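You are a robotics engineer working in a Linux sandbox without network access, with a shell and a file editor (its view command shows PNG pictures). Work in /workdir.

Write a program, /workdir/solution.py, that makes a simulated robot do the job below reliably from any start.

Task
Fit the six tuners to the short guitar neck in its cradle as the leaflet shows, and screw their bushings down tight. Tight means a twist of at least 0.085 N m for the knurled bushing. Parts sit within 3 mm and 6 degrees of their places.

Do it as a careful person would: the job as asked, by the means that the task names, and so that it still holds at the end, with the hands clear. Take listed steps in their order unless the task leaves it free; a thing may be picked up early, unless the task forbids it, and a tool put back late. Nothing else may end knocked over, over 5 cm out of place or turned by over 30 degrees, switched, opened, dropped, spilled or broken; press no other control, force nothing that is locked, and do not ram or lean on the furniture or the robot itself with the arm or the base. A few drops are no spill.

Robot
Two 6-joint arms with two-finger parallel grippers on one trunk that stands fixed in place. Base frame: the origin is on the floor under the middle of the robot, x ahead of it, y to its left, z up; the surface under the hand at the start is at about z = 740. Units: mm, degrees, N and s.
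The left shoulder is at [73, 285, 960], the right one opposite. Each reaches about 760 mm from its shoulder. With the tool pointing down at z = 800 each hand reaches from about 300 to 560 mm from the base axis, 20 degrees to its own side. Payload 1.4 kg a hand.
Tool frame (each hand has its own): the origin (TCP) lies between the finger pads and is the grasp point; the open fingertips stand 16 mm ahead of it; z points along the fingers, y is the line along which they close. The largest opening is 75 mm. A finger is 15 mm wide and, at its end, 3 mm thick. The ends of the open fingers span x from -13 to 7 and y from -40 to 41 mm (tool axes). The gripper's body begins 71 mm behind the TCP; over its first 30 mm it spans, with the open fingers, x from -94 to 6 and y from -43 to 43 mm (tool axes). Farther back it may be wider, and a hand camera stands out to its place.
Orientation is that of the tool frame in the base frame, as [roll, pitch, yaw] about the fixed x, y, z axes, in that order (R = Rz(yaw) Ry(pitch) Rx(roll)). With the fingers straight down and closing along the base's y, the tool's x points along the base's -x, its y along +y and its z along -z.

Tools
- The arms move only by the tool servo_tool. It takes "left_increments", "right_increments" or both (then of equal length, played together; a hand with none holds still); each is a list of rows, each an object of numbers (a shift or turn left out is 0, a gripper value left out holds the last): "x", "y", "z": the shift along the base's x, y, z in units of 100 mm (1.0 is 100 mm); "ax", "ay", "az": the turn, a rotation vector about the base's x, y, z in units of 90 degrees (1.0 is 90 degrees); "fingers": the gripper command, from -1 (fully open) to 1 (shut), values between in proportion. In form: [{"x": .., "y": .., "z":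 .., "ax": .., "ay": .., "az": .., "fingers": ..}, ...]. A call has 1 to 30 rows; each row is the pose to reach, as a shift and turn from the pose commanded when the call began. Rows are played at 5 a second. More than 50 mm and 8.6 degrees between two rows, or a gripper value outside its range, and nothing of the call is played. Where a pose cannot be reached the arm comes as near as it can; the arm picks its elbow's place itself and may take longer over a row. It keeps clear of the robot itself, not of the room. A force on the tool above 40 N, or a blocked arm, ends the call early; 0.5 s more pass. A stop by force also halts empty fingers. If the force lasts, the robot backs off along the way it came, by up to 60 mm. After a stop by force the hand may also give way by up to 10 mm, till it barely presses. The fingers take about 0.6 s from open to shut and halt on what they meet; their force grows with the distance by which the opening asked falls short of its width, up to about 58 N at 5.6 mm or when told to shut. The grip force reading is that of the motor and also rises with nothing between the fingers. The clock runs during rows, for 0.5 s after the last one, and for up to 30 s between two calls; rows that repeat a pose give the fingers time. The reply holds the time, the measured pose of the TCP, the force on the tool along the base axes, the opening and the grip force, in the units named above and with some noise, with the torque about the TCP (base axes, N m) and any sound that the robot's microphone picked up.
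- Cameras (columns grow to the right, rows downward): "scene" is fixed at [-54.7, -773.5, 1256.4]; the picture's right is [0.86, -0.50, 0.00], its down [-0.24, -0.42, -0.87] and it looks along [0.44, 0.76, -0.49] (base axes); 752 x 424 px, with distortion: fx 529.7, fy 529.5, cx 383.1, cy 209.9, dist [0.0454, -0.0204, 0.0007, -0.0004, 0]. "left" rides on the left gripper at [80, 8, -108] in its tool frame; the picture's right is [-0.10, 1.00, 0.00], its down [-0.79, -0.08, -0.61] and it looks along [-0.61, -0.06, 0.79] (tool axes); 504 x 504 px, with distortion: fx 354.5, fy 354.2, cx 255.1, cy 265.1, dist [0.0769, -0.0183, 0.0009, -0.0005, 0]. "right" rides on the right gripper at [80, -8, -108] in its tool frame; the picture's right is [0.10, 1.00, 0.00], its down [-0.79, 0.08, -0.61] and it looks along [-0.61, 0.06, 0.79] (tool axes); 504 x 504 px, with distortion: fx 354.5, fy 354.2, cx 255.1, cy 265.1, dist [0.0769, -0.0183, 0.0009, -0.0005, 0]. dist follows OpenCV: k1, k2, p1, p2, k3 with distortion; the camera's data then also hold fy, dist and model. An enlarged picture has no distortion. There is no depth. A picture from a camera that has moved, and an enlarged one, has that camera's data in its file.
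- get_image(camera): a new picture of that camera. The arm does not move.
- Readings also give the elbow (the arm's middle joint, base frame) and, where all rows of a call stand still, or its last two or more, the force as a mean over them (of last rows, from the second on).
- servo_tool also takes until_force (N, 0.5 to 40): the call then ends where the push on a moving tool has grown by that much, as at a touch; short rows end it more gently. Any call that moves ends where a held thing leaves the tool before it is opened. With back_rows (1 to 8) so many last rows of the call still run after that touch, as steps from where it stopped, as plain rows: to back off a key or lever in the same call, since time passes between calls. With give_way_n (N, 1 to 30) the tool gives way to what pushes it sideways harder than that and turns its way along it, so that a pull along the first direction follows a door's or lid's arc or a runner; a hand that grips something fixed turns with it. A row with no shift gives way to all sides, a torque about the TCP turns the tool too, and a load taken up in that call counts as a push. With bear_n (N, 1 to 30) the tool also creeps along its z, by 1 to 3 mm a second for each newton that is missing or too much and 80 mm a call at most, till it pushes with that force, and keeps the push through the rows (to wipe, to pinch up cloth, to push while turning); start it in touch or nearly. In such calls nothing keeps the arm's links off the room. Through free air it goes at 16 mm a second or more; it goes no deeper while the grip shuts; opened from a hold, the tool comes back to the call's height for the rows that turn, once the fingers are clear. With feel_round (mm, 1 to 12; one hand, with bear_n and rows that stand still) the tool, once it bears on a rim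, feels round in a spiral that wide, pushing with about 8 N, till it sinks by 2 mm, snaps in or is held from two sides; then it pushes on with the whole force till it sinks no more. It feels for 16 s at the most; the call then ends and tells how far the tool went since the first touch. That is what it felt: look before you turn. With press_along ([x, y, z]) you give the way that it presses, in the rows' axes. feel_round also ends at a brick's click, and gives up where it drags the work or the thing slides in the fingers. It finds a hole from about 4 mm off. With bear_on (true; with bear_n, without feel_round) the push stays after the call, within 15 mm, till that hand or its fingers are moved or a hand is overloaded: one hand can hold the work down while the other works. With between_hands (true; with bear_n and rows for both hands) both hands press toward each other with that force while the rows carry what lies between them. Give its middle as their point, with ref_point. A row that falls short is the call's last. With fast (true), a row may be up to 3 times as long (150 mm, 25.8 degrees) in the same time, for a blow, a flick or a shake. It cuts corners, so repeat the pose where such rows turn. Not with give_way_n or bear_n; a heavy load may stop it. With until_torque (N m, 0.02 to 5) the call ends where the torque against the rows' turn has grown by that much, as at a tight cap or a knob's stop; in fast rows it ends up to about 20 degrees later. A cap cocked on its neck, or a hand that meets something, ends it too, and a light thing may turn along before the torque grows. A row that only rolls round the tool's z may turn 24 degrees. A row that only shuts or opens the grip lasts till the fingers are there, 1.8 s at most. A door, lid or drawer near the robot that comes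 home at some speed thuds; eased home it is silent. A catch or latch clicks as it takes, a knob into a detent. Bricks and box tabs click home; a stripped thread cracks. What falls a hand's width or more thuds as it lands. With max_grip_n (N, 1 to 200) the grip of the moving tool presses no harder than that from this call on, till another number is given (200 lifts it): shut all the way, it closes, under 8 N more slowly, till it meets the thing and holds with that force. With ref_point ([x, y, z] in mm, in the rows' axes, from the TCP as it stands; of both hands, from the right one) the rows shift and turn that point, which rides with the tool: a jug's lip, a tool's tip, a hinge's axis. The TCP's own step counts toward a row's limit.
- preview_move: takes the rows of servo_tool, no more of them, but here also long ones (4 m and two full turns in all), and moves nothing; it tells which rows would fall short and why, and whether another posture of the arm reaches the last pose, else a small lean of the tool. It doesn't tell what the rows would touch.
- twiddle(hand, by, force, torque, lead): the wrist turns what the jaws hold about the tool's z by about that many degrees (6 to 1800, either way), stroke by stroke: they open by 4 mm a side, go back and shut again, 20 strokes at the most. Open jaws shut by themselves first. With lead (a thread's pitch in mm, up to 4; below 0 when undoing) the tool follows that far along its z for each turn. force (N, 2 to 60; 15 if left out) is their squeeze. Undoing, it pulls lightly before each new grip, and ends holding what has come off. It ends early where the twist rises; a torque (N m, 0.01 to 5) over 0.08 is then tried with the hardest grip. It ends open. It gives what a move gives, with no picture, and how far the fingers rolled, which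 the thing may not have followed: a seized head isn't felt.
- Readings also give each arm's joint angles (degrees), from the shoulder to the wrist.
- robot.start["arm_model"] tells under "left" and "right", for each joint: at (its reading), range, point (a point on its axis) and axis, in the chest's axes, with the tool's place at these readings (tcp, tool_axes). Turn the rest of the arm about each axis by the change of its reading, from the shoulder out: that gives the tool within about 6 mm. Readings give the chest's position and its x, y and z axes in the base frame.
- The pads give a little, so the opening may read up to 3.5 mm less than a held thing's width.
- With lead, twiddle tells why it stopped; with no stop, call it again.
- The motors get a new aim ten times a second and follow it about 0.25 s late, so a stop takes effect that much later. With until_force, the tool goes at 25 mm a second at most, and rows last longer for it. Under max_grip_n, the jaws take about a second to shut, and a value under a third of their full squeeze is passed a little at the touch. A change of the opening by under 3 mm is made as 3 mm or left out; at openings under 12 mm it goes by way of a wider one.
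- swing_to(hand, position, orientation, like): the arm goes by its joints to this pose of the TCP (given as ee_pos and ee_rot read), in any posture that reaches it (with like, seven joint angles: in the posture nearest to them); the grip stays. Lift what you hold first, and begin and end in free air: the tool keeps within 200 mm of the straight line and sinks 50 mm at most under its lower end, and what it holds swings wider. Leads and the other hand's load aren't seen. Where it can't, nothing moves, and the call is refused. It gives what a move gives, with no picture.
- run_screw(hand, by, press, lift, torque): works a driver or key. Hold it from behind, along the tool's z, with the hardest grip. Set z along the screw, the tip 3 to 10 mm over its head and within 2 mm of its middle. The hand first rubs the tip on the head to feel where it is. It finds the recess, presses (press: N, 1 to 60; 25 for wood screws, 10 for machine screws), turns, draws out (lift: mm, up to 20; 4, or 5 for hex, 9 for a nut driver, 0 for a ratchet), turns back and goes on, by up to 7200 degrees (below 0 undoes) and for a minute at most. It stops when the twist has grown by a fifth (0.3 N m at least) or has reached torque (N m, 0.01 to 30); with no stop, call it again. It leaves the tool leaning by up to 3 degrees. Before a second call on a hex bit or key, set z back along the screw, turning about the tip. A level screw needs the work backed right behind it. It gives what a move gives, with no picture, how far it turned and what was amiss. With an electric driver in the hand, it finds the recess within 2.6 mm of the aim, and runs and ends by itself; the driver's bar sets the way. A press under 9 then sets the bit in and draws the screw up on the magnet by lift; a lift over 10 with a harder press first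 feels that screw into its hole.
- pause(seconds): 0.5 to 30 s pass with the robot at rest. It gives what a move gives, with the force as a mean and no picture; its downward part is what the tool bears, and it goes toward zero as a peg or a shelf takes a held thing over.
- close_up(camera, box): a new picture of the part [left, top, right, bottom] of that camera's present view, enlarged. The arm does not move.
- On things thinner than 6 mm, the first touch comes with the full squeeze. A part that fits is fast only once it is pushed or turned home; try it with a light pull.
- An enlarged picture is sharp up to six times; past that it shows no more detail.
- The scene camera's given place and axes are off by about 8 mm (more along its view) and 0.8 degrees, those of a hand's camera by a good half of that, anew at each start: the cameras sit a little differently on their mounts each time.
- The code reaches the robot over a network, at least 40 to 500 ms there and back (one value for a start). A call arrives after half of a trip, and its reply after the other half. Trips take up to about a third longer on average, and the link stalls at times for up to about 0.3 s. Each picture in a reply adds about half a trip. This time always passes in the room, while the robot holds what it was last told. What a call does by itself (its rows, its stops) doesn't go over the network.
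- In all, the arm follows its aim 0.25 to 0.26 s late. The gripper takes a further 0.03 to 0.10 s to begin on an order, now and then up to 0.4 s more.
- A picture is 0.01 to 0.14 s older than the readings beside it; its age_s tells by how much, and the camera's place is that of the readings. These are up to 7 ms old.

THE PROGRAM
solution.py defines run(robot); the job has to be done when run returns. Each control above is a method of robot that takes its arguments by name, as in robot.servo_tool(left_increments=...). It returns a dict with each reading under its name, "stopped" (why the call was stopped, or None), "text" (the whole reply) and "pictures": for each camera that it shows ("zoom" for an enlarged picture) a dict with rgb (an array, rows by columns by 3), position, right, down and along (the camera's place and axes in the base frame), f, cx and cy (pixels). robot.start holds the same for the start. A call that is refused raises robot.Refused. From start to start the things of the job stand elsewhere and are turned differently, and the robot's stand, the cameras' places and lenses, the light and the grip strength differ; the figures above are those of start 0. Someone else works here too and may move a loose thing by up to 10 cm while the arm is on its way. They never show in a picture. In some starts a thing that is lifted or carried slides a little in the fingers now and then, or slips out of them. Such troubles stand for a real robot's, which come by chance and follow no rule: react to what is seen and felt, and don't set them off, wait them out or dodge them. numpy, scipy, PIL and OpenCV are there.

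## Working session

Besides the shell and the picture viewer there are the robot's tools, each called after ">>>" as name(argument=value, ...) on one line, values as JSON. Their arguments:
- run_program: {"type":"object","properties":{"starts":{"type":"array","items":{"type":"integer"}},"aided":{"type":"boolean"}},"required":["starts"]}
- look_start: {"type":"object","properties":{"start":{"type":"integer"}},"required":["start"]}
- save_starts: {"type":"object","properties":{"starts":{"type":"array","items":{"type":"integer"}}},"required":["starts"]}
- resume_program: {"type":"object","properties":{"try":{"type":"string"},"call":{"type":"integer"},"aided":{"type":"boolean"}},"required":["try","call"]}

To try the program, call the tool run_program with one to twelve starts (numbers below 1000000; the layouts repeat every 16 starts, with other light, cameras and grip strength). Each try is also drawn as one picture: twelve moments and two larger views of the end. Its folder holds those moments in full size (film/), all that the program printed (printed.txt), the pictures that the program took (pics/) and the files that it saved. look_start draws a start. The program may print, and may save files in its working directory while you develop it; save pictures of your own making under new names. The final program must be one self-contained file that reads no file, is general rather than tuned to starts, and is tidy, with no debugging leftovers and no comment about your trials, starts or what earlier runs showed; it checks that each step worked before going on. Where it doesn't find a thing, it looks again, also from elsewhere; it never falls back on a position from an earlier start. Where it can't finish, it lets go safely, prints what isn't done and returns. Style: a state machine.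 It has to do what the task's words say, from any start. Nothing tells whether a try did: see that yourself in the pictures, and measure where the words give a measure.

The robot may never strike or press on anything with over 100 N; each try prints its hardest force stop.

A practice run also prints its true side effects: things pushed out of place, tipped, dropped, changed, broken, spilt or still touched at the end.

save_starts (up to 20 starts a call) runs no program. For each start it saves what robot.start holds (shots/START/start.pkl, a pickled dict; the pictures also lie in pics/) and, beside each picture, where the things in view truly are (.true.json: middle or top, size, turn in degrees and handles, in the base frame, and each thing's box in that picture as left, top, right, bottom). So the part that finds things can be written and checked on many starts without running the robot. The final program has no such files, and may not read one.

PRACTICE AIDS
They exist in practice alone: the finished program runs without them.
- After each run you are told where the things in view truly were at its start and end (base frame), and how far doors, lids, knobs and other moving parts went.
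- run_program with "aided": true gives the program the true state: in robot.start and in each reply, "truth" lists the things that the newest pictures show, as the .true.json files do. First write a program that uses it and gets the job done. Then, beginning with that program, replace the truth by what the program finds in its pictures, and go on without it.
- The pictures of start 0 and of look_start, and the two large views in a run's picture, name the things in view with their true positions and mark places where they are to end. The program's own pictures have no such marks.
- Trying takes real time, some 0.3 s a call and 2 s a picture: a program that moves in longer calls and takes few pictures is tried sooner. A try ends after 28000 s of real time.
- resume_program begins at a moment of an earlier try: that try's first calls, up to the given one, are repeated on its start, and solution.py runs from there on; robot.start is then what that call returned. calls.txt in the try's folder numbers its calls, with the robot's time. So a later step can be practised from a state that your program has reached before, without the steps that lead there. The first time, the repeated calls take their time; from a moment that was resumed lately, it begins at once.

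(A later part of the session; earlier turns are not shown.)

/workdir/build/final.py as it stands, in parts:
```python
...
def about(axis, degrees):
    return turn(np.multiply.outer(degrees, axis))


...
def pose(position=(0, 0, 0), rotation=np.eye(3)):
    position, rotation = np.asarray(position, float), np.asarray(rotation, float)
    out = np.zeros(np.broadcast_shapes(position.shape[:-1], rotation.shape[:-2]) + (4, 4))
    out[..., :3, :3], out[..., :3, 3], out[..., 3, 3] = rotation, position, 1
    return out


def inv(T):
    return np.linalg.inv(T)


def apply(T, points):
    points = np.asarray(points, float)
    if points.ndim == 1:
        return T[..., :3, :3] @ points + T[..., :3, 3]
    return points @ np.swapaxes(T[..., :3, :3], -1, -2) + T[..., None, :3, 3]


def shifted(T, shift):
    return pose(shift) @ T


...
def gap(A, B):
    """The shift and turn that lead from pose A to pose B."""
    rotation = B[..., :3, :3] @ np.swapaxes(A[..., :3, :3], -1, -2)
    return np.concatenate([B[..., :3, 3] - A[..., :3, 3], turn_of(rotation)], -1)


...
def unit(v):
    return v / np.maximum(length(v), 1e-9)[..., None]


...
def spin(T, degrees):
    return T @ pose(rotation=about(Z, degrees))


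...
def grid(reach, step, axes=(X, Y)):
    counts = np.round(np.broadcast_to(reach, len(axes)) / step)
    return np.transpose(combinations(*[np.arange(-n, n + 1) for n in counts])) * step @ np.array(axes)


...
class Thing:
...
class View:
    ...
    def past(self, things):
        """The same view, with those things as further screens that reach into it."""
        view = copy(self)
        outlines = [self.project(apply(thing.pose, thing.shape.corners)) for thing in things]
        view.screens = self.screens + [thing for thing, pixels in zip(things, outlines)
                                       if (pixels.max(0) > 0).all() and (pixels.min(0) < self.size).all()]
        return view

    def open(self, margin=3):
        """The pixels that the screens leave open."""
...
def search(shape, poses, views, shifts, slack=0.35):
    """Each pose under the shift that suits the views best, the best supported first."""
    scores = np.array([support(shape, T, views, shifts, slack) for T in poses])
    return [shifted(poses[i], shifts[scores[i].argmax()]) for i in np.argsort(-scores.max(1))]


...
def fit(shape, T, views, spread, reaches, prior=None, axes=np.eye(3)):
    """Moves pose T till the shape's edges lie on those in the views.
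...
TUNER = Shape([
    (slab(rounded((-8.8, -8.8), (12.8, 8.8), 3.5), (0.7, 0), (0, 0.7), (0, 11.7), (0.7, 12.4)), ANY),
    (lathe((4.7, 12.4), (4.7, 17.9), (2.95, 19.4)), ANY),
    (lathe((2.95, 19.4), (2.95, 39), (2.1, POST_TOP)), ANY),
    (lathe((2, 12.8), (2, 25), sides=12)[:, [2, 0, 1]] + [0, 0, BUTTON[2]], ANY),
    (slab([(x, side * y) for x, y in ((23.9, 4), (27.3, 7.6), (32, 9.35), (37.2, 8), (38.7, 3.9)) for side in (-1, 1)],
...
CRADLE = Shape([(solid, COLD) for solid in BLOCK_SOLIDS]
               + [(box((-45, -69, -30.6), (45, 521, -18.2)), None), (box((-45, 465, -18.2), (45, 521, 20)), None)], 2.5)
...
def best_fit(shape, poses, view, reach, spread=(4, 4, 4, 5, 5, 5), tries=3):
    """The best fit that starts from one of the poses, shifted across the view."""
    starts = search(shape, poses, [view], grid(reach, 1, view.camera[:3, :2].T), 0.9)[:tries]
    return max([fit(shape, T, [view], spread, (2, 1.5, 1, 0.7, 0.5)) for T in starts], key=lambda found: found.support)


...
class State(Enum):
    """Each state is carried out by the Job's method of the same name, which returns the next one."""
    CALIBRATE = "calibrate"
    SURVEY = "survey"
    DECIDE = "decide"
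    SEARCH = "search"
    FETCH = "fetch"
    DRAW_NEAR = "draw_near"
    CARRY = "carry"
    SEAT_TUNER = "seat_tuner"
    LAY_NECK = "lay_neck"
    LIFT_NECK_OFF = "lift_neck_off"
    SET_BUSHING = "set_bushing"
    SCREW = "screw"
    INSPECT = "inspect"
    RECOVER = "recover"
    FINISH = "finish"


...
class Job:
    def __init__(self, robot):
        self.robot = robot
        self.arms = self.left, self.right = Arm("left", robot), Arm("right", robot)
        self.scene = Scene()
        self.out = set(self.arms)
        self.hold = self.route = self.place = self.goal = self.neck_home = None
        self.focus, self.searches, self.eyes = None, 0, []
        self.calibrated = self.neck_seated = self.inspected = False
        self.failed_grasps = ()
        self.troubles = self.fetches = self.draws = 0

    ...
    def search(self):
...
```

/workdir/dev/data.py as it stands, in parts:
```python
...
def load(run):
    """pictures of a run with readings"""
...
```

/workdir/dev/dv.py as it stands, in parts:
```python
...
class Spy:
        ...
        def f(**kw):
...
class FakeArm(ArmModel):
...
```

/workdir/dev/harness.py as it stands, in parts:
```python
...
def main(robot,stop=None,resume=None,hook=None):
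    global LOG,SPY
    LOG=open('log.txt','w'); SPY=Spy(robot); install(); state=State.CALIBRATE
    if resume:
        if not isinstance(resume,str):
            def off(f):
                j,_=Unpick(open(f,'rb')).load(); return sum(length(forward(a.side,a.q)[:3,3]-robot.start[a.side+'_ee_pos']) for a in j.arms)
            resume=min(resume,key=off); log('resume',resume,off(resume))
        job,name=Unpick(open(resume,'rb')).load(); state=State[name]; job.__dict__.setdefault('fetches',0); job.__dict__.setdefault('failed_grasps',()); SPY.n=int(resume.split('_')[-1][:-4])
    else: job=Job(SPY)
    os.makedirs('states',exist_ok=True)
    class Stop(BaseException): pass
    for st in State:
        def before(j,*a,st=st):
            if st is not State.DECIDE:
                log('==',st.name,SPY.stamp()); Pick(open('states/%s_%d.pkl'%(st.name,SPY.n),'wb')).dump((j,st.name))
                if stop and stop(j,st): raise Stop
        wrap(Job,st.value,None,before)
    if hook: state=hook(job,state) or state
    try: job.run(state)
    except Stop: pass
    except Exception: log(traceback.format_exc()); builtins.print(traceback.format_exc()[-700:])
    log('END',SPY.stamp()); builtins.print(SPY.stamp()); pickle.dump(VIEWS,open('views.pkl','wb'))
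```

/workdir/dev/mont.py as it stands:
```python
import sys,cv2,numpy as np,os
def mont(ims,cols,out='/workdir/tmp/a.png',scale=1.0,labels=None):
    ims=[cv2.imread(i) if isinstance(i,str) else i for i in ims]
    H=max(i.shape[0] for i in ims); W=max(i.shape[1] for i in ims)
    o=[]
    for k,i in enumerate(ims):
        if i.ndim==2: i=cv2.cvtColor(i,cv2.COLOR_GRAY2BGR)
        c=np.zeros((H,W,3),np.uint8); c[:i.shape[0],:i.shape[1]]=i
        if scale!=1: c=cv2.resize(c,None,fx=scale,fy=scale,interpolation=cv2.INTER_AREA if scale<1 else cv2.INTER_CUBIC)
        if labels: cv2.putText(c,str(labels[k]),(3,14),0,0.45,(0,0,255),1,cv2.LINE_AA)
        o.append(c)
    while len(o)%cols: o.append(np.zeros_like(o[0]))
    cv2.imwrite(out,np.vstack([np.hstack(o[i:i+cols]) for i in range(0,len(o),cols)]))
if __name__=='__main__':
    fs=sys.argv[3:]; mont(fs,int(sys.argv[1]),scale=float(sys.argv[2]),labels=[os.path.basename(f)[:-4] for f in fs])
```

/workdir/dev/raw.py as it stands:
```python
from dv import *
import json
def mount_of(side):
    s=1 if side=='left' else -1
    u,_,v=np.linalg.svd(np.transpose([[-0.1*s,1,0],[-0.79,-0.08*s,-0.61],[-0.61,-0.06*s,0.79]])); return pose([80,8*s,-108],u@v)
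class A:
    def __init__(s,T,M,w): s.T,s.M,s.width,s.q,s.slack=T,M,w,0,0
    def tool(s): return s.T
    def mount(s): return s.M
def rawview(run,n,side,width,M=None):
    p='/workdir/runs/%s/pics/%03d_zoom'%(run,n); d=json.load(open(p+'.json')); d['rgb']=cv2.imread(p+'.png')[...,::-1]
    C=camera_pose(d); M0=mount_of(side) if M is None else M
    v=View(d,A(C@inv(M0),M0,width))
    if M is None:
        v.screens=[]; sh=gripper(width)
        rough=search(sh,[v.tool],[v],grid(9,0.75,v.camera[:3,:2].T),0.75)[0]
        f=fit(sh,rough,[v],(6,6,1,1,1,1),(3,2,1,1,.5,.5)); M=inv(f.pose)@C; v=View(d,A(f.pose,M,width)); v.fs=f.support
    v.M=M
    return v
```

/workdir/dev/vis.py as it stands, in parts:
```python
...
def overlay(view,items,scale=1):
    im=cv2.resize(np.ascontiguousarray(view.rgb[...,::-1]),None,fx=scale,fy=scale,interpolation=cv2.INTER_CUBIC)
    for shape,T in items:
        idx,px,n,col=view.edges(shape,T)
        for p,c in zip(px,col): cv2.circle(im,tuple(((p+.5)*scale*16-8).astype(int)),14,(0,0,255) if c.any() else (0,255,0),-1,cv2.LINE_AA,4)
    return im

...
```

View /workdir/tmp/a.png

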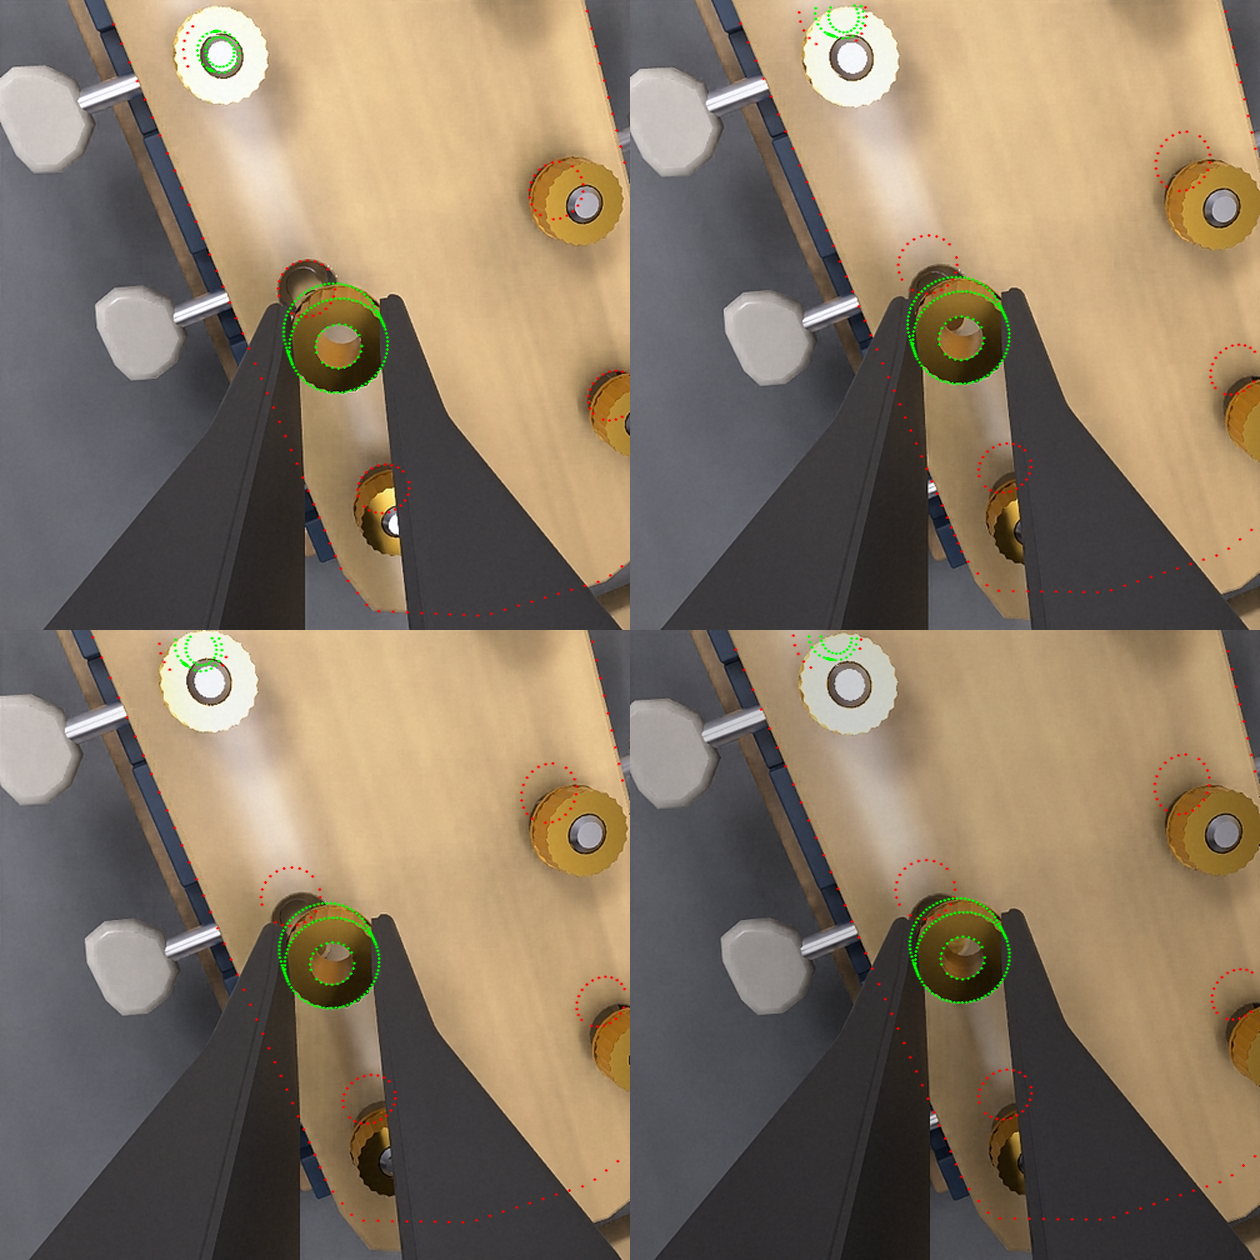

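```bash
cd /workdir/dev; cat > r2.py <<'E'
from raw import *
import sys
ims=[]
for run,ns,C0 in (('066_start313',(221,226,229,236,244,251,259,266,274,281),[367,-5,770.6]),('066_start312',(296,301,304,311,319,326),[367,45,770.6])):
  import glob
  have=[int(f.split('/')[-1][:-9]) for f in glob.glob('/workdir/runs/%s/pics/*_zoom.png'%run)]
  M=None
  for k,n in enumerate(ns):
    n=min(have,key=lambda h:abs(h-n))
    v=rawview(run,n,'right' if len(sys.argv)<2 else sys.argv[1],17,M); M=v.M
    B0=pose(apply(v.tool,[0,0,12])-[-2,0,9],about(Z,180))
    bf=best_fit(TUNER,[B0],v,8,(4,4,4,6,6,6))
    w=v.past([Thing(TUNER,bf.pose)])
    if k==0:
        rough=search(CRADLE,spin(pose(C0),range(-4,5,2)),[w],grid(30,1),1)[0]
    cf=fit(CRADLE,rough,[w],(8,8,8,3,3,3),(4,3,2,1,.7,.5)); rough=cf.pose
    rel=inv(cf.pose)@bf.pose
    print(n,'cr %.2f tu %.2f'%(cf.support,bf.support),cf.pose[:3,3].round(1),'tuner in cradle',rel[:3,3].round(1),gap(pose(rel[:3,3],about(Z,180)),rel)[3:].round(1),'in tool',apply(inv(v.tool),bf.pose[:3,3]).round(1))
    if k in(0,2): ims.append(overlay(w,[(CRADLE,cf.pose)],1.25)); ims[-1]=np.minimum(ims[-1],overlay(v,[(TUNER,bf.pose)],1.25))
cv2.imwrite('../tmp/a.png',np.vstack([np.hstack(ims[:2]),np.hstack(ims[2:])]))
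E
python3 r2.py
```

```text
221 cr 0.20 tu 0.89 [379.3   7.8 772.1] tuner in cradle [-41.3  40.2  38.3] [ 0.3 -2.3 -0. ] in tool [ 1.2 -0.1 16.8]
226 cr 0.19 tu 0.90 [377.3   6.7 773.4] tuner in cradle [-39.1  41.4   8.3] [-0.9 -1.7  0.6] in tool [ 1.4 -0.2 16.7]
229 cr 0.21 tu 0.84 [373.5   6.3 775.8] tuner in cradle [-35.9  41.7  -3.1] [-0.6 -1.8  0. ] in tool [ 1.1 -0.1 17.6]
236 cr 0.19 tu 0.68 [372.8   6.8 776.2] tuner in cradle [-34.4  41.9  -4.9] [-3.9 -0.6  1. ] in tool [ 0.6  0.1 20. ]
244 cr 0.17 tu 0.74 [371.3   6.9 776.5] tuner in cradle [-33.   41.9  -1. ] [-1.9  0.   1.6] in tool [ 3.6 -0.1 17. ]
251 cr 0.33 tu 0.82 [366.7   7.4 779.6] tuner in cradle [-26.3  39.8  -7.1] [-0.9 -0.9 -0.8] in tool [ 0.1 -0.4 19.3]
259 cr 0.27 tu 0.70 [365.3   8.3 779.2] tuner in cradle [-27.4  40.9  -5. ] [-2.9  4.6  0.6] in tool [ 4.4 -0.  17.9]
266 cr 0.28 tu 0.84 [365.7   7.4 779.7] tuner in cradle [-27.1  40.5  -5.6] [-0.5  0.4 -0.6] in tool [ 1.2 -0.  17.4]
274 cr 0.25 tu 0.70 [364.    9.  779.9] tuner in cradle [-24.5  42.   -4.1] [-4.6  2.9  1.6] in tool [ 3.3  0.7 17.6]
281 cr 0.29 tu 0.68 [364.7   8.4 779.7] tuner in cradle [-26.6  41.7  -7.9] [-5.5  3.4  1.7] in tool [ 1.3  1.  20. ]
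296 cr 0.36 tu 0.41 [387.9  47.7 769.7] tuner in cradle [11.9 38.1 35.9] [-1.  -0.9  0.7] in tool [-5.6 -0.3 17.2]
300 cr 0.38 tu 0.39 [388.5  47.3 768.2] tuner in cradle [11.9 43.4  3.2] [-0.   1.7 -0.3] in tool [ 3.2  0.  22.5]
304 cr 0.38 tu 0.46 [386.9  45.8 766.4] tuner in cradle [12.7 44.5 -0.8] [-2.9  2.4  1.6] in tool [ 2.8  0.1 19.7]
311 cr 0.37 tu 0.47 [383.5  45.3 768.9] tuner in cradle [16.  42.6 -5.3] [-3.7  3.3  2.5] in tool [ 2.2  0.1 20.8]
320 cr 0.38 tu 0.49 [388.6  45.4 770.8] tuner in cradle [12.2 43.7  7.9] [-3.5  0.4  1.5] in tool [ 3.2  0.2 20.9]
326 cr 0.33 tu 0.50 [386.3  44.2 769. ] tuner in cradle [16.6 42.8 -7.2] [-3.5  1.4  2.3] in tool [ 2.7  0.2 22.7]
```

View /workdir/tmp/a.png

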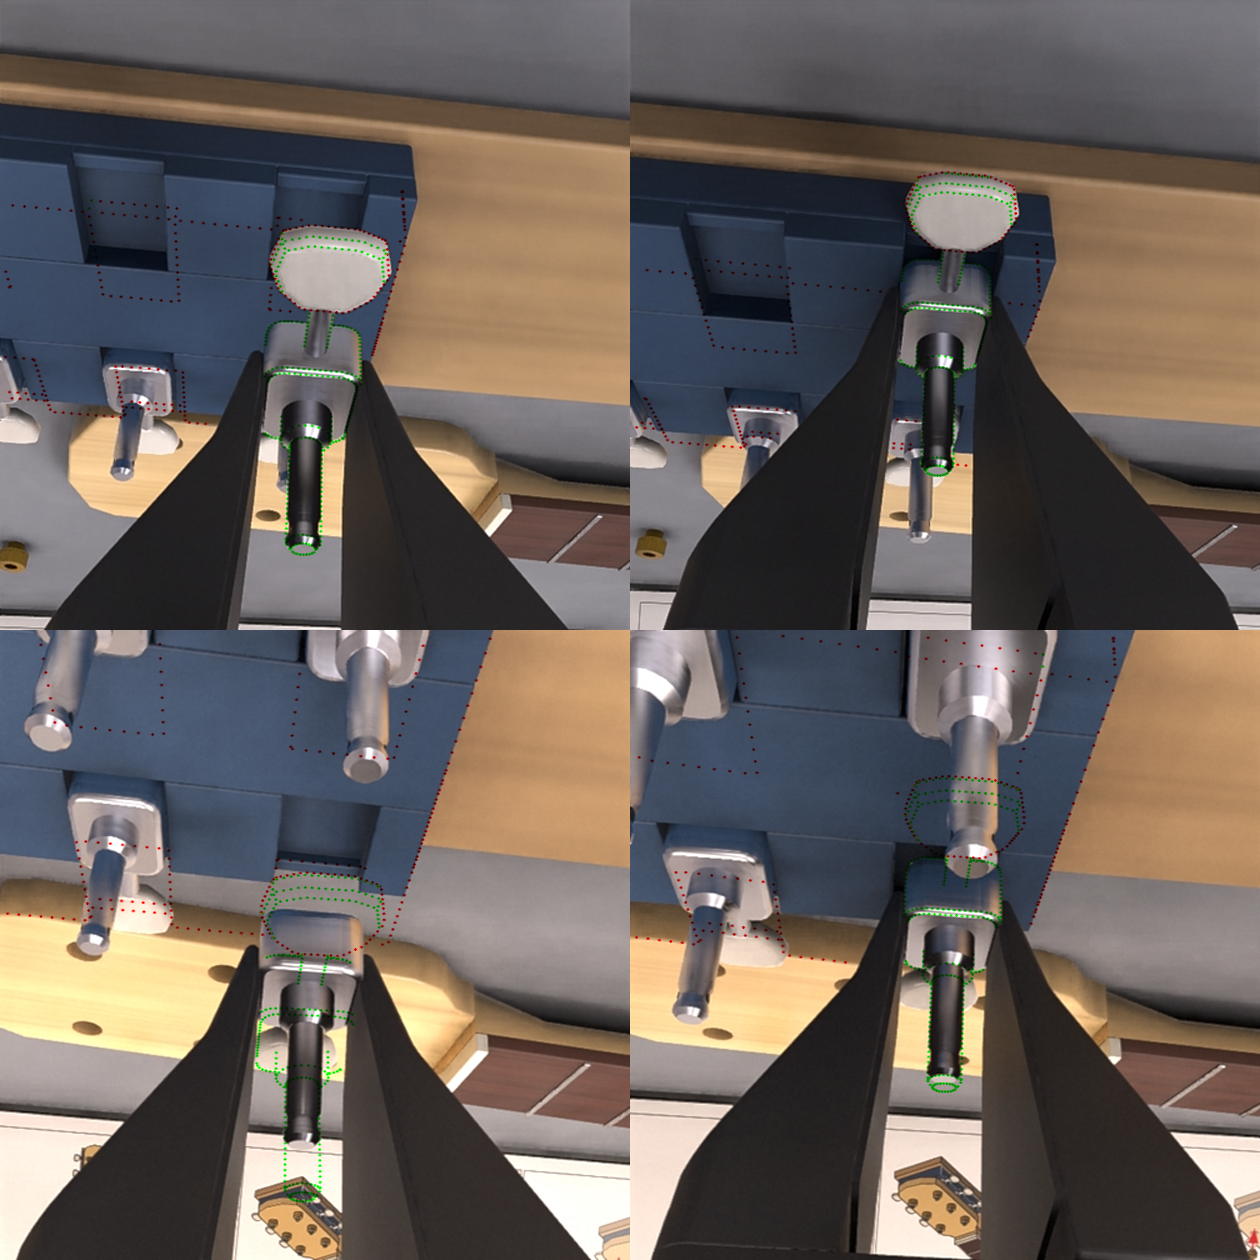

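```bash
cd /workdir/dev; cat > r3.py <<'E'
from dv import *
import glob,re,collections
res=collections.defaultdict(list)
for f in sorted(glob.glob('/workdir/runs/05[489]_*/log.txt')+glob.glob('/workdir/runs/06*/log.txt')):
    run=f.split('/')[-2]
    try: V=pickle.load(open(f.replace('log.txt','views.pkl'),'rb'))
    except Exception as e: continue
    for b in open(f).read().split('== ')[1:]:
        st=b.split()[0]
        if st not in('SEAT_TUNER','SET_BUSHING') or 'INJECTED' in b: continue
        m=re.search(r'hold v(\d+)',b)
        if not m: continue
        d=V[int(m.group(1))]; a=FakeArm(d); T=a.tool()
        lean=np.degrees(np.arctan2(-T[2,0],-T[2,2]))
        n=len(re.findall(r'sink [43]\.5',b)); ok='PRINT' not in b
        res[st,int(np.round(lean/5)*5)].append((n,ok))
for k in sorted(res):
    r=np.array(res[k]); print(k,len(r),'mean tries %.2f'%r[:,0].mean(),'max',r[:,0].max(),'troubles',(r[:,1]==0).sum(), sorted(r[:,0].tolist())[-6:])
E
python3 r3.py
```

```text
('SEAT_TUNER', -15) 4 mean tries 1.00 max 1 troubles 0 [1, 1, 1, 1]
('SEAT_TUNER', -10) 1 mean tries 1.00 max 1 troubles 0 [1]
('SEAT_TUNER', -5) 4 mean tries 1.00 max 1 troubles 0 [1, 1, 1, 1]
('SEAT_TUNER', 0) 209 mean tries 1.11 max 3 troubles 7 [3, 3, 3, 3, 3, 3]
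('SEAT_TUNER', 5) 25 mean tries 1.24 max 4 troubles 1 [1, 2, 2, 2, 2, 4]
('SEAT_TUNER', 10) 13 mean tries 1.15 max 2 troubles 0 [1, 1, 1, 1, 2, 2]
('SEAT_TUNER', 15) 5 mean tries 1.20 max 2 troubles 0 [1, 1, 1, 1, 2]
('SEAT_TUNER', 20) 7 mean tries 1.29 max 2 troubles 0 [1, 1, 1, 1, 2, 2]
('SEAT_TUNER', 25) 12 mean tries 1.25 max 2 troubles 0 [1, 1, 1, 2, 2, 2]
('SEAT_TUNER', 30) 1 mean tries 2.00 max 2 troubles 0 [2]
('SET_BUSHING', -30) 2 mean tries 4.00 max 7 troubles 0 [1, 7]
('SET_BUSHING', -25) 5 mean tries 5.20 max 11 troubles 2 [1, 2, 4, 8, 11]
('SET_BUSHING', -20) 2 mean tries 2.00 max 2 troubles 0 [2, 2]
('SET_BUSHING', -15) 20 mean tries 2.25 max 13 troubles 2 [2, 2, 2, 3, 10, 13]
('SET_BUSHING', -10) 18 mean tries 1.17 max 2 troubles 0 [1, 1, 1, 2, 2, 2]
('SET_BUSHING', -5) 17 mean tries 1.76 max 7 troubles 0 [2, 2, 2, 2, 3, 7]
('SET_BUSHING', 0) 186 mean tries 1.38 max 6 troubles 0 [4, 5, 5, 5, 5, 6]
('SET_BUSHING', 5) 5 mean tries 1.60 max 3 troubles 0 [1, 1, 1, 2, 3]
('SET_BUSHING', 10) 3 mean tries 1.00 max 1 troubles 0 [1, 1, 1]
```

```bash
cd /workdir/dev; cat > r2.py <<'E'
from raw import *
import sys,glob
ims=[]
for run,ns,C0,yaw in (('066_start313',range(221,300),[367,-5,770.6],180),('066_start312',range(296,350),[367,45,770.6],0)):
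  have=sorted(int(f.split('/')[-1][:-9]) for f in glob.glob('/workdir/runs/%s/pics/*_zoom.png'%run))
  M=None
  for k,n in enumerate([n for n in ns if n in have][:17]):
    v=rawview(run,n,'right',17,M); M=v.M
    if k==0: B0=pose(apply(v.tool,[0,0,12])-about(Z,yaw)@[2,0,9],about(Z,yaw))
    else: B0=v.tool@off
    bf=best_fit(TUNER,[B0],v,8 if k==0 else 3,(4,4,4,6,6,6)); off=inv(v.tool)@bf.pose
    w=v.past([Thing(TUNER,bf.pose)])
    if k==0:
        cands=[T for d in range(-20,21,5) for T in spin(shifted(pose(C0),d*unit(C0-v.eye)),range(-4,5,2))]
        cf=max([fit(CRADLE,T,[w],(8,8,8,3,3,3),(4,3,2,1,.7,.5)) for T in search(CRADLE,cands,[w],grid(25,1,v.camera[:3,:2].T),1)[:6]],key=lambda f:f.support)
    cf=best_fit(CRADLE,[cf.pose],w,4,(3,3,3,1,1,1))
    rel=inv(cf.pose)@bf.pose
    print(n,'cr %.2f tu %.2f'%(cf.support,bf.support),cf.pose[:3,3].round(1),'tuner in cradle',rel[:3,3].round(1),gap(pose(rel[:3,3],about(Z,yaw)),rel)[3:].round(1),'in tool',off[:3,3].round(1))
    if k in(0,3): ims.append(overlay(w,[(CRADLE,cf.pose)],1.25)); ims[-1]=np.minimum(ims[-1],overlay(v,[(TUNER,bf.pose)],1.25))
cv2.imwrite('../tmp/a.png',np.vstack([np.hstack(ims[:2]),np.hstack(ims[2:])]))
E
python3 r2.py
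```

```text
221 cr 0.44 tu 0.89 [360.6   6.2 779.8] tuner in cradle [-22.5  42.6  30. ] [-0.1 -1.9 -0.2] in tool [ 1.2 -0.1 16.8]
224 cr 0.36 tu 0.89 [360.1   5.8 779.1] tuner in cradle [-22.6  40.8   8. ] [-0.6 -0.5 -0.3] in tool [ 1.4 -0.2 16.7]
226 cr 0.32 tu 0.90 [361.5   6.7 777.3] tuner in cradle [-22.8  42.3   5.5] [-0.  -0.1 -0.2] in tool [ 1.5 -0.2 16.7]
229 cr 0.30 tu 0.86 [360.6   6.8 776.7] tuner in cradle [-24.1  41.5  -1.8] [-0.   0.2 -0.1] in tool [ 1.7 -0.2 16.5]
231 cr 0.34 tu 0.89 [361.5   8.1 778.6] tuner in cradle [-23.5  41.   11.9] [-0.  -0.1 -0. ] in tool [ 1.4 -0.1 16.7]
233 cr 0.30 tu 0.89 [360.5   7.9 777.4] tuner in cradle [-21.4  41.8   3.1] [ 0.3 -0.9 -0.3] in tool [ 1.5 -0.2 16.7]
236 cr 0.31 tu 0.87 [360.4   7.3 776.5] tuner in cradle [-24.5  41.6  -1.4] [ 0.2 -1.1  0.2] in tool [ 1.9 -0.3 16. ]
239 cr 0.30 tu 0.90 [362.6   6.8 778.2] tuner in cradle [-23.1  43.2  12.3] [-0.3 -0.1  0.3] in tool [ 1.4 -0.2 16.7]
241 cr 0.23 tu 0.89 [364.9   9.4 781.1] tuner in cradle [-24.6  39.9   0.4] [ 0.1 -1.7 -0.3] in tool [ 1.6 -0.2 16.6]
244 cr 0.25 tu 0.91 [364.9   8.9 779.6] tuner in cradle [-24.1  40.6  -3.2] [-0.1 -2.5 -0.6] in tool [ 1.6 -0.2 16.6]
246 cr 0.19 tu 0.91 [365.    7.9 781. ] tuner in cradle [-25.3  42.6   8. ] [ 0.6 -1.1 -0.4] in tool [ 1.5 -0.2 16.7]
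248 cr 0.23 tu 0.89 [365.9   8.  780.3] tuner in cradle [-25.9  41.1   1.4] [ 0.2 -0.7 -0.7] in tool [ 1.5 -0.2 16.7]
251 cr 0.25 tu 0.85 [365.9   7.4 779.6] tuner in cradle [-27.5  40.3  -4.8] [ 0.  -0.3 -0.7] in tool [ 1.6 -0.2 16.5]
253 cr 0.33 tu 0.90 [362.8   6.7 778.2] tuner in cradle [-23.2  41.4  11.2] [-0.1 -0.2  0.1] in tool [ 1.5 -0.1 16.6]
256 cr 0.23 tu 0.89 [364.9   9.  780.6] tuner in cradle [-24.1  40.7  -0.2] [ 0.6 -1.8 -0.6] in tool [ 1.5 -0.3 16.6]
259 cr 0.27 tu 0.89 [365.5   8.2 779.2] tuner in cradle [-25.6  40.6  -3.2] [-0.2 -2.  -0.6] in tool [ 1.6 -0.3 16.6]
261 cr 0.20 tu 0.90 [365.8   8.  781.1] tuner in cradle [-24.6  42.6   8.1] [ 0.8 -1.6 -0.6] in tool [ 1.4 -0.2 16.8]
296 cr 0.53 tu 0.76 [366.1  46.2 771.4] tuner in cradle [23.8 39.9 27.1] [-0.6  2.1  1.2] in tool [ 5.9 -0.  18.7]
298 cr 0.45 tu 0.78 [366.6  45.  771.6] tuner in cradle [27.8 41.2  9.9] [0.1 1.5 0.6] in tool [ 6.   0.  18.6]
300 cr 0.52 tu 0.78 [365.7  45.4 771.9] tuner in cradle [31.1 44.6  2. ] [ 0.5  1.  -0.1] in tool [ 5.8  0.2 18.7]
304 cr 0.50 tu 0.78 [365.2  44.6 770.8] tuner in cradle [30.9 44.8 -2.9] [0.1 1.  0.6] in tool [ 6.3 -0.  18.3]
306 cr 0.52 tu 0.77 [366.4  45.5 773.5] tuner in cradle [27.5 40.7  8.1] [-0.2  1.2 -0.2] in tool [ 5.9  0.1 18.8]
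308 cr 0.44 tu 0.77 [370.5  44.4 775. ] tuner in cradle [25.8 44.8 -2.8] [0.2 0.8 0.4] in tool [ 6.1  0.  18.5]
311 cr 0.52 tu 0.81 [368.5  45.  771.9] tuner in cradle [27.3 42.5 -4.8] [0.2 0.4 0.5] in tool [ 6.   0.1 18.6]
313 cr 0.49 tu 0.75 [367.6  45.3 773.3] tuner in cradle [29.7 43.  10.3] [-0.4  0.1  0.6] in tool [ 5.8  0.1 18.8]
315 cr 0.41 tu 0.78 [371.4  43.7 774.3] tuner in cradle [26.2 44.1 -2.7] [-0.3  0.1  0.4] in tool [ 5.8 -0.  18.8]
318 cr 0.40 tu 0.83 [368.5  44.  770.7] tuner in cradle [27.6 42.8 -4.4] [-0.3 -0.3 -0.1] in tool [ 6.6  0.1 18. ]
320 cr 0.48 tu 0.75 [367.8  44.9 773.3] tuner in cradle [29.3 42.8  9.5] [-0.3 -0.1  0.1] in tool [ 6.3  0.1 18.3]
323 cr 0.39 tu 0.78 [371.7  43.5 774.6] tuner in cradle [27.  44.3 -2.5] [-0.2  0.2  0.3] in tool [ 6.1 -0.  18.5]
326 cr 0.51 tu 0.79 [369.3  44.1 771.5] tuner in cradle [28.6 42.6 -4.5] [ 0.6 -0.7  0.4] in tool [ 6.2  0.  18.4]
328 cr 0.48 tu 0.76 [367.3  45.1 772.9] tuner in cradle [29.8 41.9  8.2] [-0.8 -0.2  0.5] in tool [ 6.7 -0.1 17.9]
330 cr 0.47 tu 0.78 [366.9  45.2 772.5] tuner in cradle [32.2 43.1 -0.7] [ 0.2 -1.   0.4] in tool [ 6.2 -0.  18.5]
333 cr 0.42 tu 0.76 [369.5  43.7 773.8] tuner in cradle [30.3 43.6 -6.4] [ 0.5 -1.7  0.3] in tool [ 6.3 -0.  18.3]
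335 cr 0.50 tu 0.73 [367.8  44.7 773.4] tuner in cradle [31.5 42.   8.5] [-0.2 -1.1  0.5] in tool [ 5.9 -0.  18.8]
```

View /workdir/tmp/a.png

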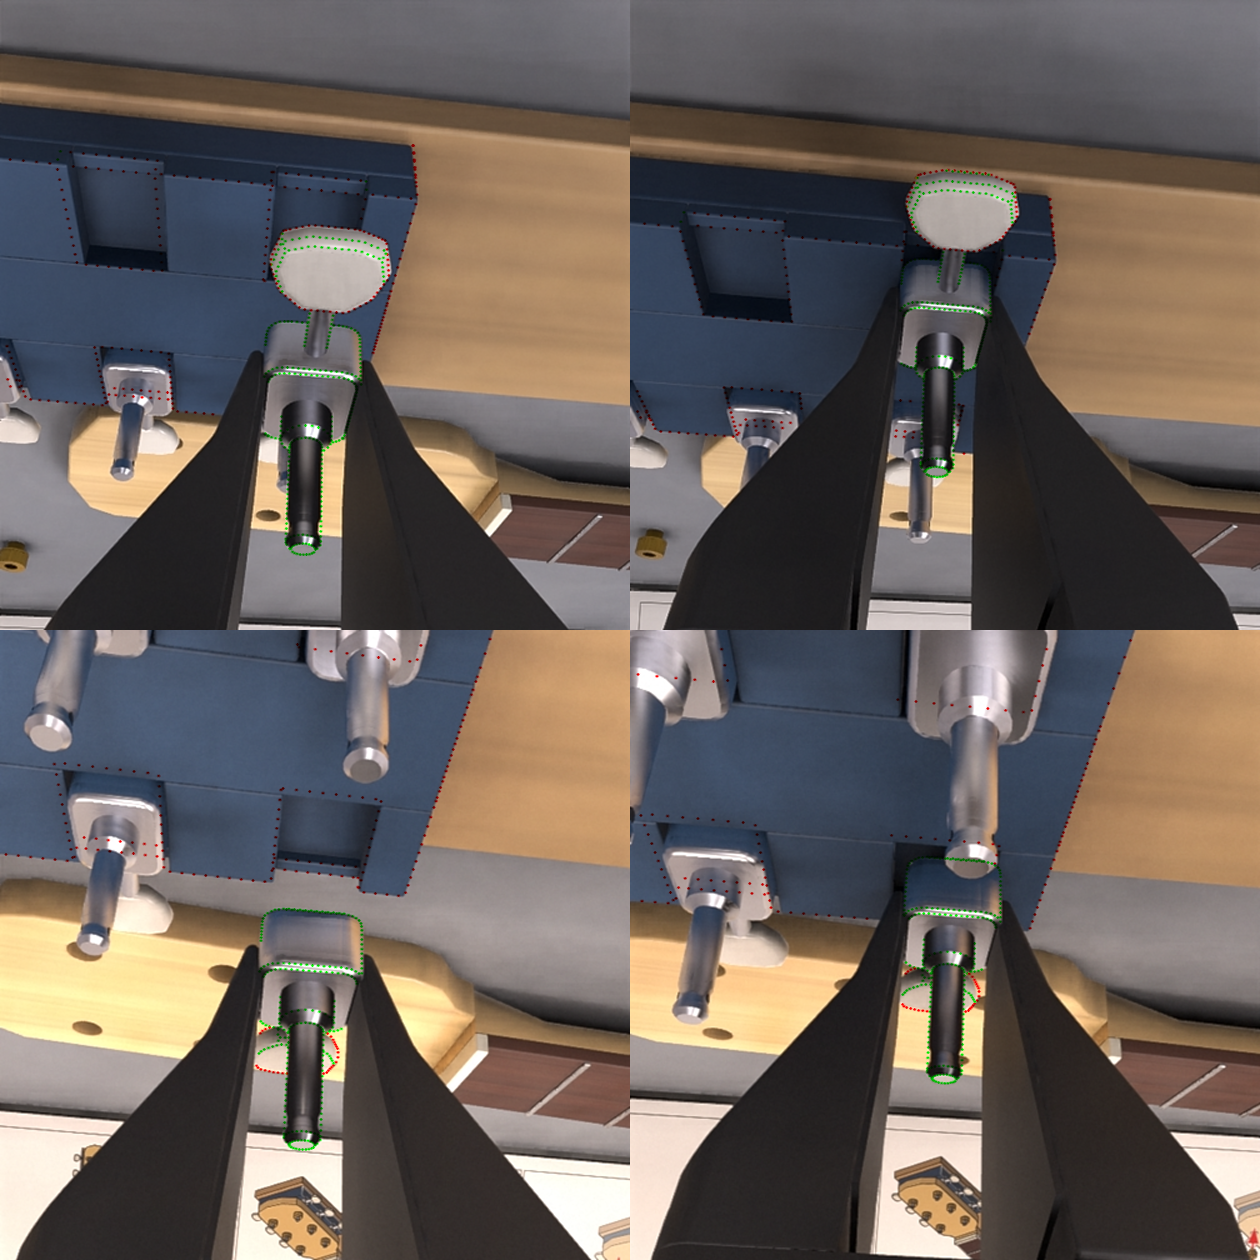

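```bash
cd /workdir; sed -n 1,97p src/3_vision.py; sed -n 60,90p dev/harness.py; cat dev/go.py; cat dev/s1.py | head -20
```

```text
# ---------------------------------------------------------------- shapes in pictures

# Colours by which a solid stands out from what lies behind its outline.
BRIGHT, BLUE, WARM = unit(np.array([[1, 1, 1], [0, 0, 1], [1, 0, -1.0]]))
COLD = unit(np.array([-1, -0.3, 0.3]))
ANY = np.zeros(3)


def box(low, high):
    return np.transpose(combinations(*zip(low, high))).astype(float)


def lathe(*rings, sides=24):
    """Corners of a solid turned round z, from (radius, height) rings."""
    a = np.arange(sides) * 2 * np.pi / sides
    return np.vstack([np.c_[r * np.cos(a), r * np.sin(a), np.full(sides, z)] for r, z in rings])


def slab(outline, *levels):
    """Corners of a flat solid, from its outline and (inset, height) levels."""
    outline = np.array(outline, float)
    middle, half = (outline.max(0) + outline.min(0)) / 2, np.ptp(outline, axis=0) / 2
    return np.vstack([np.c_[middle + (outline - middle) * (1 - inset / half), np.full(len(outline), z)]
                      for inset, z in levels])


def rounded(low, high, radius):
    a = np.radians([0, 30, 60, 90])
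    arc = radius * (np.c_[np.cos(a), np.sin(a)] - 1)
    return np.vstack([arc * sign + np.where(sign > 0, high, low) for sign in box((-1, -1), (1, 1))])


def edge(a, b, n1, n2, colour, sharp, spacing):
    """Samples along the edge from a to b between two faces with the normals n1 and n2."""
    size = length(b - a)
    count = max(1, round(size / spacing))
    points = a + np.outer((np.arange(count) + 0.5) / count, b - a)
    return np.c_[points, np.tile(np.r_[(b - a) / size, n1, n2, colour, sharp, size / count / spacing], (count, 1))]


def rim(centre, radius, up, colour):
    """Edge samples round the mouth of a hole."""
    corners = lathe((radius, 0))
    return [edge(centre + a, centre + b, up * Z, -unit(a + b), colour, True, 1.0)
            for a, b in zip(corners, np.roll(corners, 1, 0))]


class Shape:
    """Convex solids, each given as (corners, colour), with samples along their edges.

    The edges of a solid whose colour is None are not looked for; marks are further edges.
    The hands keep a berth from it beyond their usual margins."""

    def __init__(self, solids, spacing=1.0, marks=(), matte=True, berth=0):
        self.matte, self.berth = matte, berth
        self.solids = [corners for corners, _ in solids]
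        self.corners = np.vstack(self.solids)
        self.planes, rows = [], [np.zeros((0, 17))]
        for corners, colour in solids:
            hull = ConvexHull(corners)
            self.planes.append(np.unique(hull.equations.round(6), axis=0))
            for face, k in np.ndindex(hull.neighbors.shape):
                other = hull.neighbors[face, k]
                n1, n2 = hull.equations[[face, other], :3]
                if colour is not None and face < other and n1 @ n2 < 0.99999:
                    a, b = hull.points[np.delete(hull.simplices[face], k)]
                    rows.append(edge(a, b, n1, n2, colour, n1 @ n2 < 0.84, spacing))
        rows = np.vstack(rows)
        aside = 0.1 * (rows[:, 6:9] - rows[:, 9:12])
        flush = np.maximum(self.depth(rows[:, :3] + aside), self.depth(rows[:, :3] - aside)) > 0.05
        rows = np.vstack([rows[~flush], *marks])
        self.point, self.along, self.n1, self.n2, self.colour = np.split(rows[:, :15], 5, axis=1)
        self.sharp, self.weight = rows[:, 15] > 0, rows[:, 16]

    def depth(self, points):
        """How far points lie inside the shape; below zero outside it."""
        return np.max([-(points @ planes[:, :3].T + planes[:, 3]).max(-1) for planes in self.planes], axis=0)

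    def hides(self, points, eye, grown=-0.05):
        hidden = np.zeros(len(points), bool)
        for planes in self.planes:
            here = points @ planes[:, :3].T + planes[:, 3] - grown
            there = planes[:, :3] @ eye + planes[:, 3] - grown
            cross = here / np.where(here == there, 1e-9, here - there)
            enter, leave = np.where(here > 0, cross, 0).max(1), np.where(there > 0, cross, 1).min(1)
            hidden |= (enter < leave) & ~((here > 0) & (there > 0)).any(1)
        return hidden


class Thing:
    def __init__(self, shape, T):
        self.shape, self.pose = shape, T

    @property
    def position(self):
        return self.pose[:3, 3]

def main(robot,stop=None,resume=None,hook=None):
    global LOG,SPY
    LOG=open('log.txt','w'); SPY=Spy(robot); install(); state=State.CALIBRATE
    if resume:
        if not isinstance(resume,str):
            def off(f):
                j,_=Unpick(open(f,'rb')).load(); return sum(length(forward(a.side,a.q)[:3,3]-robot.start[a.side+'_ee_pos']) for a in j.arms)
            resume=min(resume,key=off); log('resume',resume,off(resume))
        job,name=Unpick(open(resume,'rb')).load(); state=State[name]; job.__dict__.setdefault('fetches',0); job.__dict__.setdefault('failed_grasps',()); SPY.n=int(resume.split('_')[-1][:-4])
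    else: job=Job(SPY)
    os.makedirs('states',exist_ok=True)
    class Stop(BaseException): pass
    for st in State:
        def before(j,*a,st=st):
            if st is not State.DECIDE:
                log('==',st.name,SPY.stamp()); Pick(open('states/%s_%d.pkl'%(st.name,SPY.n),'wb')).dump((j,st.name))
                if stop and stop(j,st): raise Stop
        wrap(Job,st.value,None,before)
    if hook: state=hook(job,state) or state
    try: job.run(state)
    except Stop: pass
    except Exception: log(traceback.format_exc()); builtins.print(traceback.format_exc()[-700:])
    log('END',SPY.stamp()); builtins.print(SPY.stamp()); pickle.dump(VIEWS,open('views.pkl','wb'))
"""python3 dev/go.py STOPS [resume.pkl] : builds and writes the harness stub"""
import sys,glob
sys.path.insert(0,'/workdir/dev'); import build
build.build()
stops=sys.argv[1]; res=None
if len(sys.argv)>2 and sys.argv[2]!='-':
    res=[sorted(glob.glob('/workdir/runs/%s/states/*_%s.pkl'%tuple(a.split(':'))),key=lambda f:'FETCH' not in f)[0] for a in sys.argv[2].split(',')]; print(res)
extra=sys.argv[3] if len(sys.argv)>3 else ''
cond='s.name in %r'%stops.split(',') if not stops.startswith('=') else stops[1:]
open('/workdir/solution.py','w').write("import sys\nsys.path.insert(0,'/workdir/dev')\nfrom harness import *\n%s\ndef run(robot): main(robot,stop=lambda j,s:%s,resume=%r,hook=globals().get('hook'))\n"%(extra,cond,res))
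from harness import *
from show import load
job,_=Unpick(open('/workdir/runs/061_start209/states/FETCH_102.pkl','rb')).load()
sc=job.scene
T=[p for p in sc.parts if p.kind is TUNERS]
near=lambda xy:min(T,key=lambda p:length(p.middle[:2]-xy))
a,b=near([337,-210]),near([398,-228]); a.place=2; a.pose=sc.pocket(2); sc.forget(b)
ims=[]
for n in (0,4):
    v=load('063_start209',n); v=sc.onto(v)
    px=v.project(apply(sc.pocket(5),BUTTON))
    t=time.time(); f=sc.identify(TUNERS,v,px); print(n,sc.level(v,px),sc.level(v,px,30),P(f.pose),f.pose[:3,2],f.support,time.time()-t)
    ims.append(overlay(v,[(TUNER,f.pose)]))
    b.pose=f.pose; sc.parts.append(b)
    goals=np.array([sc.goal(TUNERS,k) for k in (0,1,3,4,5)])
    r=Route(TUNERS,goals,sc,job.arms,()); t=time.time(); c=r.easiest([b]); print(c.cost,c.arm.side,c.grip.width,P(c.tool),time.time()-t)
    sc.forget(b)
mont(ims,2)
```

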